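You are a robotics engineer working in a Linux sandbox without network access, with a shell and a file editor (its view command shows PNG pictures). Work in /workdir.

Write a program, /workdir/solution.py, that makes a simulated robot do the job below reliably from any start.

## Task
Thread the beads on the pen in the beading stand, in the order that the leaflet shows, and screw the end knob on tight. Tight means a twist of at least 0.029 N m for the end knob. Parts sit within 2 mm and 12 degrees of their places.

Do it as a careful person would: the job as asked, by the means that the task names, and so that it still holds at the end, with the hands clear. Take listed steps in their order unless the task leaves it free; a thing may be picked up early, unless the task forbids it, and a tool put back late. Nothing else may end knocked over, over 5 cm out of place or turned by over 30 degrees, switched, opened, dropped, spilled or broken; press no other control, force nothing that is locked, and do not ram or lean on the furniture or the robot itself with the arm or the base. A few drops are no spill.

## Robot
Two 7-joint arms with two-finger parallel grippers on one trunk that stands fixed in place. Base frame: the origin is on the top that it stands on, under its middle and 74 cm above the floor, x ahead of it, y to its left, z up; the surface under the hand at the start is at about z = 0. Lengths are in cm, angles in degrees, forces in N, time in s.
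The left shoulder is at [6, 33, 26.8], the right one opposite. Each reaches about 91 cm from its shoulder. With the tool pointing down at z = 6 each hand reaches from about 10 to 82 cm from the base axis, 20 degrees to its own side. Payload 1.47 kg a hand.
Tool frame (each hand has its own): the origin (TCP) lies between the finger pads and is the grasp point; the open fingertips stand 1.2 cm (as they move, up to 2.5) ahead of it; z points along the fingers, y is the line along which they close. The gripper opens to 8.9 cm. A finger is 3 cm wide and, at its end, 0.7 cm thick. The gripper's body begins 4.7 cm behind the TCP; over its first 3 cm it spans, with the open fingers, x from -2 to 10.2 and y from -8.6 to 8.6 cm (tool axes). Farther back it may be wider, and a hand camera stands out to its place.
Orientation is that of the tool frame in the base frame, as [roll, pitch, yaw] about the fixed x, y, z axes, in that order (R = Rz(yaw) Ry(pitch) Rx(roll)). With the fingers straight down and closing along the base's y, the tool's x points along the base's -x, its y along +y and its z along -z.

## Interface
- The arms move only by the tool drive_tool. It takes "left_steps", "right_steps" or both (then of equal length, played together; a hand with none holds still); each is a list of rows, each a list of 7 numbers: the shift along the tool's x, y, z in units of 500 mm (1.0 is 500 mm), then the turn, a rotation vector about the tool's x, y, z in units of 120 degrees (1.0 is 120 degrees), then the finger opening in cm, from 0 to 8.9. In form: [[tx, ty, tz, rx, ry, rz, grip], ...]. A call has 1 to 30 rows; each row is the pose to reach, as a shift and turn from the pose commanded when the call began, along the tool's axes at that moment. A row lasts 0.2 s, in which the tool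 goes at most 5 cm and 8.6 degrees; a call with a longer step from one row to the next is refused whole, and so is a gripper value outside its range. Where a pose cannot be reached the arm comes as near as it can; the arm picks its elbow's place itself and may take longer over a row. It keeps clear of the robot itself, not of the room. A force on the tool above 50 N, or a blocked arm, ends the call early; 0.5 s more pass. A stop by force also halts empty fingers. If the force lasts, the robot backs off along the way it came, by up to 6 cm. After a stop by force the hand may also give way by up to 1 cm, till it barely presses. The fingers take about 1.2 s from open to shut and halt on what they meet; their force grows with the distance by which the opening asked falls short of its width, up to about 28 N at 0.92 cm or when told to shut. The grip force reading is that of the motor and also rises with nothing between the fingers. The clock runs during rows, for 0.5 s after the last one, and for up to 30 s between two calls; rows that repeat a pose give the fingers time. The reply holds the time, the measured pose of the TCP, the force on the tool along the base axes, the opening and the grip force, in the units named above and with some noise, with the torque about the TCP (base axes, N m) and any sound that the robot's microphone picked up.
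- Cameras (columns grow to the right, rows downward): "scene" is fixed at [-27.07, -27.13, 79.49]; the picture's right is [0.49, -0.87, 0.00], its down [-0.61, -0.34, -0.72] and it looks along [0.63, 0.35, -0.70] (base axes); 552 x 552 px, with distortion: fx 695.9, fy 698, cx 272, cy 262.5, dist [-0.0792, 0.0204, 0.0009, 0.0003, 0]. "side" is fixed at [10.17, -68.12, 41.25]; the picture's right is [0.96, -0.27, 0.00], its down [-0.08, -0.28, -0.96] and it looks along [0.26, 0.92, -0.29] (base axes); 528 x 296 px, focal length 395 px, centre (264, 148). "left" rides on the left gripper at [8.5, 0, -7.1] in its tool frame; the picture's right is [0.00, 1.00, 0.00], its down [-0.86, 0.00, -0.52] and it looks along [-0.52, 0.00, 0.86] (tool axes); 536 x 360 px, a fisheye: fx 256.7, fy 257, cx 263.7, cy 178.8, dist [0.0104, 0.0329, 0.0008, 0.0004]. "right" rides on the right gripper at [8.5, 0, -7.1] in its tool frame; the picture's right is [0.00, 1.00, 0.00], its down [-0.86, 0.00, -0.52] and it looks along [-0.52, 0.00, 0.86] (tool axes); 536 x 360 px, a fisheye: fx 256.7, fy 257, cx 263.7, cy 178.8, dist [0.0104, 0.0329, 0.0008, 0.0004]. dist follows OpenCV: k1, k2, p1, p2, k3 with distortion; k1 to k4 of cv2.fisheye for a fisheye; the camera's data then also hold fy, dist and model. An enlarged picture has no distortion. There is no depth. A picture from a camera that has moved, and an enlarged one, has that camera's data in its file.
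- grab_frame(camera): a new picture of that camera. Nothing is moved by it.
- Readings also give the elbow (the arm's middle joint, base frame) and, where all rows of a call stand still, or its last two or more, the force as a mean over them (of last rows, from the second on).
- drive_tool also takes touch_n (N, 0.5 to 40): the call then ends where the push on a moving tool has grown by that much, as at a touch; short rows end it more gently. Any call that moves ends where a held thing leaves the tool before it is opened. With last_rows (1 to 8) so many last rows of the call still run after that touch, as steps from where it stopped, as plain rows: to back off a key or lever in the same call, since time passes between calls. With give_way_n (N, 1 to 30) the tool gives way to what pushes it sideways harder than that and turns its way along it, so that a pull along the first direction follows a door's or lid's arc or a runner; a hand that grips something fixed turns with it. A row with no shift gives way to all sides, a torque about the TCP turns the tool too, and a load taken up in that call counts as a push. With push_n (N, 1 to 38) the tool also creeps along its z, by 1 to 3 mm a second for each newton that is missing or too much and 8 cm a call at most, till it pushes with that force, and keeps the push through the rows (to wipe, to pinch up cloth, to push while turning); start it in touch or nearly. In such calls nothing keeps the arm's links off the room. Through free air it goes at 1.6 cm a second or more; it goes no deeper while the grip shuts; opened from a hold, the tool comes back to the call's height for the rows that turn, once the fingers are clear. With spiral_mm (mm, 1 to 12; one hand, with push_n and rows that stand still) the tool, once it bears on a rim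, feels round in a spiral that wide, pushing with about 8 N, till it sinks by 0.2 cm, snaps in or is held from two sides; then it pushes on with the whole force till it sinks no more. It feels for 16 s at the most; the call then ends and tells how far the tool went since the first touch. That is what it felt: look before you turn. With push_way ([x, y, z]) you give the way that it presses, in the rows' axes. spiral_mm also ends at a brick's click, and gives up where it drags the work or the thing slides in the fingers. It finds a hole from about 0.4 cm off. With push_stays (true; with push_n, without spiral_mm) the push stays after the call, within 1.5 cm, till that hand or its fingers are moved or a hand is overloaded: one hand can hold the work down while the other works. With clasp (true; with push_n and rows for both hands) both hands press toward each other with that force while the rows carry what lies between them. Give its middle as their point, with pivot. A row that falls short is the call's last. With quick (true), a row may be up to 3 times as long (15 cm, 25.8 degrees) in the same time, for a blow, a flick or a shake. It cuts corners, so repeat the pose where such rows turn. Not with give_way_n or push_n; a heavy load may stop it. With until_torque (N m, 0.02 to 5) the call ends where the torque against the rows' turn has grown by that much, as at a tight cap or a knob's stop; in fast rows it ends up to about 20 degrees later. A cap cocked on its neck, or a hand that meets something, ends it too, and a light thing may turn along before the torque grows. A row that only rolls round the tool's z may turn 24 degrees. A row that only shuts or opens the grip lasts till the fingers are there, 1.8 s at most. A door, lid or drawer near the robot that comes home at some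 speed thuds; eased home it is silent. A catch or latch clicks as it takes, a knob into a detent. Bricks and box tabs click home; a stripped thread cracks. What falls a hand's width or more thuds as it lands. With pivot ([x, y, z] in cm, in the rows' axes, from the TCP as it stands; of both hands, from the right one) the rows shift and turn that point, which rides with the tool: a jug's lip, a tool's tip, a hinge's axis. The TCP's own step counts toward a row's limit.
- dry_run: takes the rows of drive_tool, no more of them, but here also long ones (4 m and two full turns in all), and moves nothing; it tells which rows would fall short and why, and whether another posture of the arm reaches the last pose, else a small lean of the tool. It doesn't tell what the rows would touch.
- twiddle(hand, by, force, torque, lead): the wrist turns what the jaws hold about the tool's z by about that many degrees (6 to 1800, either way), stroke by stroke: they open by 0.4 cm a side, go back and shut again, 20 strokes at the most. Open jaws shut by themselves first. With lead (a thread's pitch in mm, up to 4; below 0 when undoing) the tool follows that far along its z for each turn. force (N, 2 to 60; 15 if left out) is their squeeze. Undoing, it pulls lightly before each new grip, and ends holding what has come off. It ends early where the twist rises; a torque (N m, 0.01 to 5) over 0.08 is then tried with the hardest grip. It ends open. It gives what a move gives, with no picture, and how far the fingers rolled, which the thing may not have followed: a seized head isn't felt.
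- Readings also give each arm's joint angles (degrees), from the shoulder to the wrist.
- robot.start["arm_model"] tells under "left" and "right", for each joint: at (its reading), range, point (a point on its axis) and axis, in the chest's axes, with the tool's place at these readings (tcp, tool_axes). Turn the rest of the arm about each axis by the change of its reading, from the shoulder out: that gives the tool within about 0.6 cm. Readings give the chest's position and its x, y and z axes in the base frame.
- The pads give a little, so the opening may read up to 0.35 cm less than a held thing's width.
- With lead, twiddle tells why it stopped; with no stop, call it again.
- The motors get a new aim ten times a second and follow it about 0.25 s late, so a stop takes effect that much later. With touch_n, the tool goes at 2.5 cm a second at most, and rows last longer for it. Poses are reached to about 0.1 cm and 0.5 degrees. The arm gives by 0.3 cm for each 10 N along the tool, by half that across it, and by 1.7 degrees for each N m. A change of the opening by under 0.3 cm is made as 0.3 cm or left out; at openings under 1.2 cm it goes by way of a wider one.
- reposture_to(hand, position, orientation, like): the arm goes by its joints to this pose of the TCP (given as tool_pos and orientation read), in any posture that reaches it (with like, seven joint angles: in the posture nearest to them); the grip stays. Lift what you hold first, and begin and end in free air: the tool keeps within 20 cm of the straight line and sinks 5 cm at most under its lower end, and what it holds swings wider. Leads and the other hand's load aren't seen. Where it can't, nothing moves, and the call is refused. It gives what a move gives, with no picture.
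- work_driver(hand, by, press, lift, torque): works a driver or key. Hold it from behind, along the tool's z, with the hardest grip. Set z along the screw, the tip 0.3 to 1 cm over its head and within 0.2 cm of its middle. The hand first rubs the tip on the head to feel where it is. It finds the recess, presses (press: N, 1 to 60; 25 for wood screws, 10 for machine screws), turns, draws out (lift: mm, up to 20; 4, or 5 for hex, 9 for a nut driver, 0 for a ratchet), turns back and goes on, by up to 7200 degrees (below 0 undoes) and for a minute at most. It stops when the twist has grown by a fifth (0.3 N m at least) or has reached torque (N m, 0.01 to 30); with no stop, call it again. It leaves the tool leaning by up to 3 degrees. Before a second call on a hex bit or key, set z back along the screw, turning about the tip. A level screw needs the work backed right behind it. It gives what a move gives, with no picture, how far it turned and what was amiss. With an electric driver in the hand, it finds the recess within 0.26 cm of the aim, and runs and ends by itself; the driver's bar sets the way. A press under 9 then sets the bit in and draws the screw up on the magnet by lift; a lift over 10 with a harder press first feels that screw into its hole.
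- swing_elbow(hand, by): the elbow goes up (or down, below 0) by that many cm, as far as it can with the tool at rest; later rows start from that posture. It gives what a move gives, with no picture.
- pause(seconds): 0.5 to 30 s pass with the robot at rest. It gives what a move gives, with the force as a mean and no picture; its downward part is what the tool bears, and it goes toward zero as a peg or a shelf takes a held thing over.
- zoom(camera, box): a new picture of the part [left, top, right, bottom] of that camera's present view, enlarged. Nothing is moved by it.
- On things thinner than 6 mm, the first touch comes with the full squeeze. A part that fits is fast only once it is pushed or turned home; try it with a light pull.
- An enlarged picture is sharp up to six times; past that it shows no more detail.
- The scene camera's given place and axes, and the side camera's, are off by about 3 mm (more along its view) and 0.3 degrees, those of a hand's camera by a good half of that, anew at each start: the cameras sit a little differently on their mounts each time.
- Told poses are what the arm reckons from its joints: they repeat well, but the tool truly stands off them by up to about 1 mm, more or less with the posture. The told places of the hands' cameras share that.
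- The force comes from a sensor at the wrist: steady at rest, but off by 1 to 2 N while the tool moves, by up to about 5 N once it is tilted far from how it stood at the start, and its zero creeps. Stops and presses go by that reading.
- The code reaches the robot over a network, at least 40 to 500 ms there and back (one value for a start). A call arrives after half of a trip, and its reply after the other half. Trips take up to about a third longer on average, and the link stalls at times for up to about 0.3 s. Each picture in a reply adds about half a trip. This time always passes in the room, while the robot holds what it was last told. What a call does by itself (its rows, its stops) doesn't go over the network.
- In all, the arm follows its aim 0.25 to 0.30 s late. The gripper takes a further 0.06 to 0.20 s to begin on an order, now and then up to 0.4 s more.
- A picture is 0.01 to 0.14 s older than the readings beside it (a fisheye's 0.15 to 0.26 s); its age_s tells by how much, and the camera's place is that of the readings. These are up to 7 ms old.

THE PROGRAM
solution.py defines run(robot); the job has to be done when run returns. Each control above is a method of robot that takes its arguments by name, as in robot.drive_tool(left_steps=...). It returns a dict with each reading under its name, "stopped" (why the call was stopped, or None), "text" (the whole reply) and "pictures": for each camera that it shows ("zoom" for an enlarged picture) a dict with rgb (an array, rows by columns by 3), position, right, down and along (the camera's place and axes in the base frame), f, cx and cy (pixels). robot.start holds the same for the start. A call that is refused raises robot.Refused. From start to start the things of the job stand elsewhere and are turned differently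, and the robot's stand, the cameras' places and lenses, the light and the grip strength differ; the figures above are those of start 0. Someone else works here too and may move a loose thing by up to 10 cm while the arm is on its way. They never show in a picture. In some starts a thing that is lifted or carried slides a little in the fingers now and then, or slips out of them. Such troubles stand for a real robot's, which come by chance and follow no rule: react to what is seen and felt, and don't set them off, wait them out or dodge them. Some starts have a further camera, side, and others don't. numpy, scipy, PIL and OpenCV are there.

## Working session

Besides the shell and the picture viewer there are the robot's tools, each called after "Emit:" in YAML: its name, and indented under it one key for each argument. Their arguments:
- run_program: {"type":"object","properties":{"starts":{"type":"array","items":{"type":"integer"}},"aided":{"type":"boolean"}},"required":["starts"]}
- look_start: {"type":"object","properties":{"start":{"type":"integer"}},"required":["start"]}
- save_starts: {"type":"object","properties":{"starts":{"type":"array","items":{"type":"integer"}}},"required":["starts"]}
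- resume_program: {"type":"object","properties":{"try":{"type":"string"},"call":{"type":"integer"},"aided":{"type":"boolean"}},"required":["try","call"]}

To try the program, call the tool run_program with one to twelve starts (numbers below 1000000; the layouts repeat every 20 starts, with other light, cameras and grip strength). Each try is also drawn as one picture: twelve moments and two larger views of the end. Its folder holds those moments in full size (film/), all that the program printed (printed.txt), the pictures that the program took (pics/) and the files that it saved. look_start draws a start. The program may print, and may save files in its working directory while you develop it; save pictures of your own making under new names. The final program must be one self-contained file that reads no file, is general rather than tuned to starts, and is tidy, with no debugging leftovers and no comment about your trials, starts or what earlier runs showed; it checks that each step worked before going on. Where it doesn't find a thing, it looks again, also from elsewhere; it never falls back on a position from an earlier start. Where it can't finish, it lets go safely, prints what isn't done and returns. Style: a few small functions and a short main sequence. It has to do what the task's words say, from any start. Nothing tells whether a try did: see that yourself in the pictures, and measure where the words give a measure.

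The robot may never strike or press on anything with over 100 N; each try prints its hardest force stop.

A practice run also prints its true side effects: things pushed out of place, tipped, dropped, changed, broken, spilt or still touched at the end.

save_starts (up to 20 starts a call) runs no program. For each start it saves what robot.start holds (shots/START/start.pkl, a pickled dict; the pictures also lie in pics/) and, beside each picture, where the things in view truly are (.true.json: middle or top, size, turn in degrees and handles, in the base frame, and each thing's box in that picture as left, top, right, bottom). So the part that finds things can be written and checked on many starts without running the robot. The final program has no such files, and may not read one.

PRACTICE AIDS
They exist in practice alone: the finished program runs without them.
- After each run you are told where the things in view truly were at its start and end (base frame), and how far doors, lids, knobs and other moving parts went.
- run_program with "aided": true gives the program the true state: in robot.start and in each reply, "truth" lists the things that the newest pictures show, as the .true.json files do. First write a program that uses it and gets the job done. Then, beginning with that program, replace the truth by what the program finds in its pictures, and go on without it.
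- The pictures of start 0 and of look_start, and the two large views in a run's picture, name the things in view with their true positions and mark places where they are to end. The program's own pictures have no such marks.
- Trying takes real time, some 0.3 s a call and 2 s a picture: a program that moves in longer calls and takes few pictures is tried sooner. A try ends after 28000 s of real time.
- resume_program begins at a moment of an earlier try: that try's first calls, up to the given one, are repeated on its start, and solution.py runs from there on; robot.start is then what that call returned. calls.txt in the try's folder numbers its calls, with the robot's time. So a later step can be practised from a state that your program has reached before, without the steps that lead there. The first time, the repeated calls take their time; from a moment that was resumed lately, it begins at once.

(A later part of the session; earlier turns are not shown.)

View /workdir/v/all665.png

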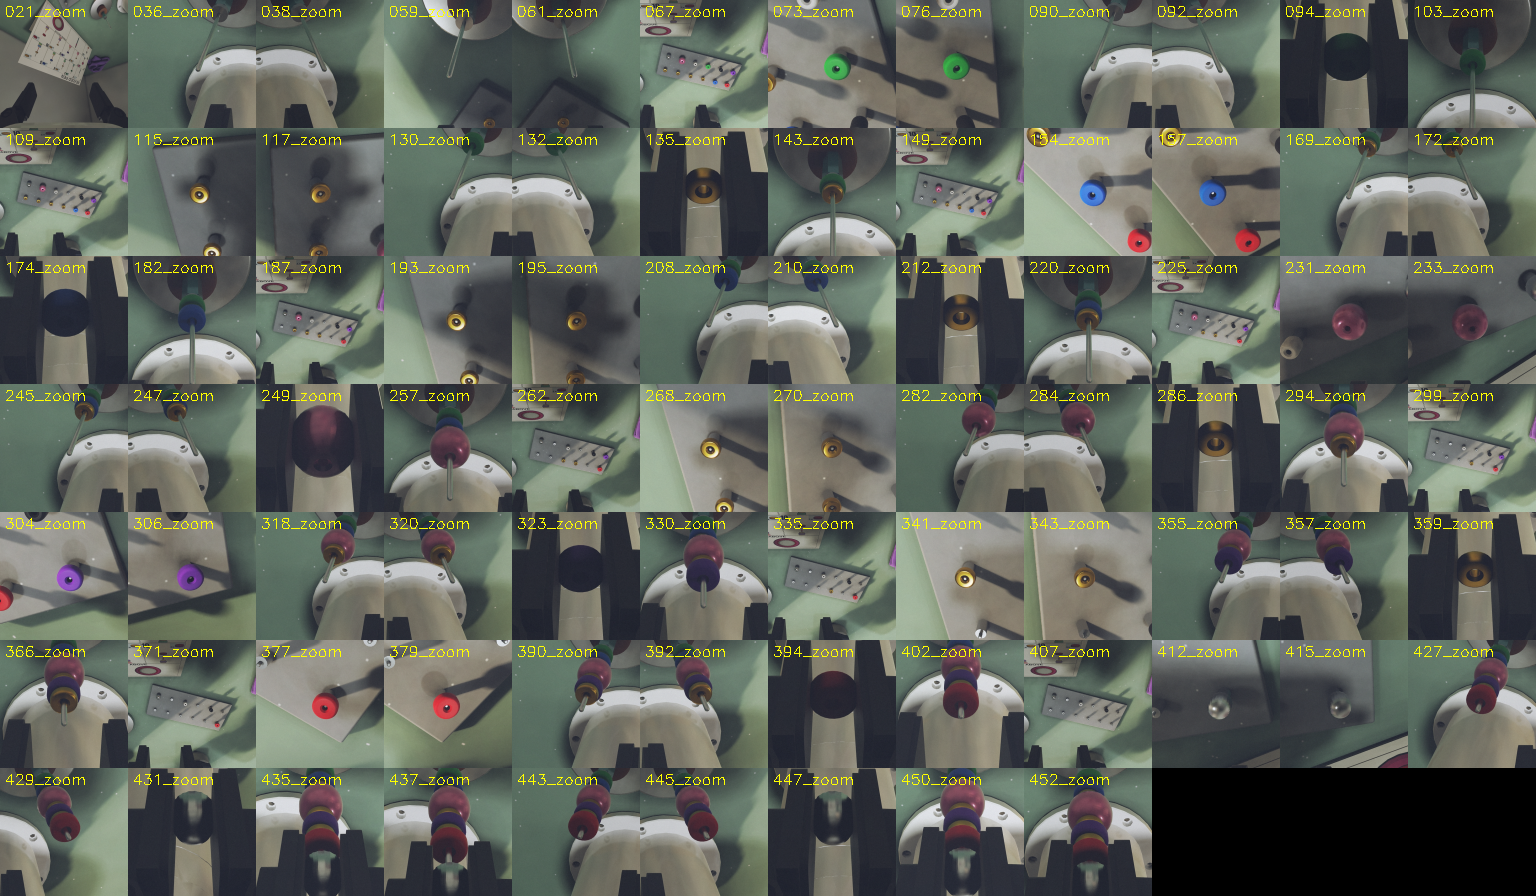

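View /workdir/v/all669.png

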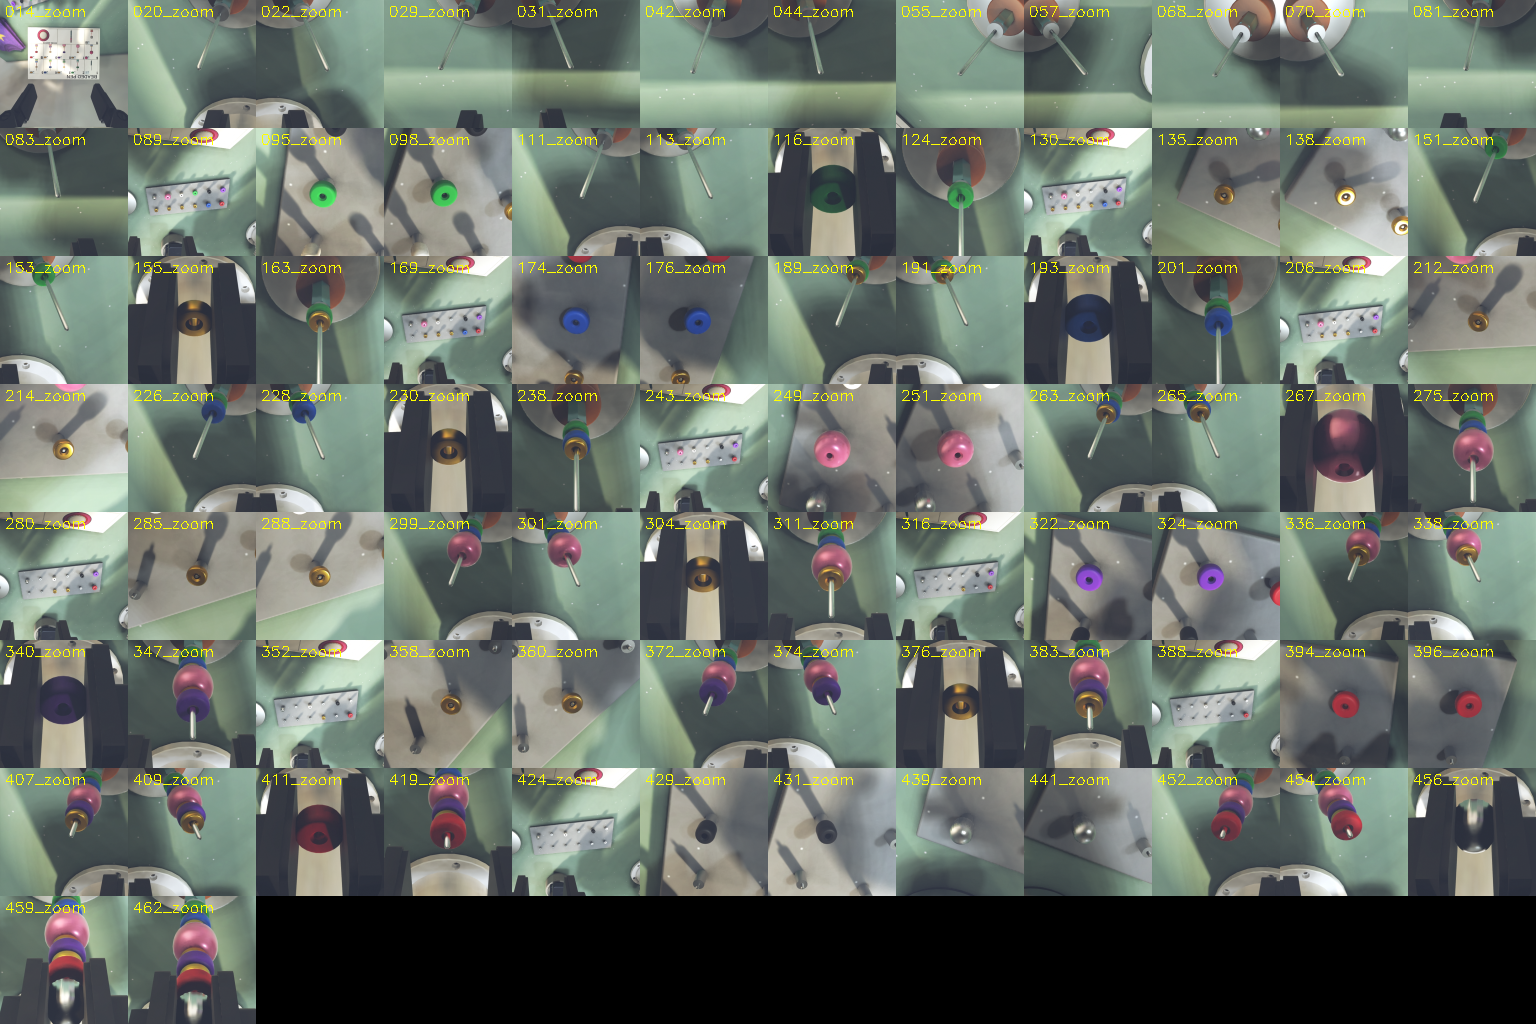

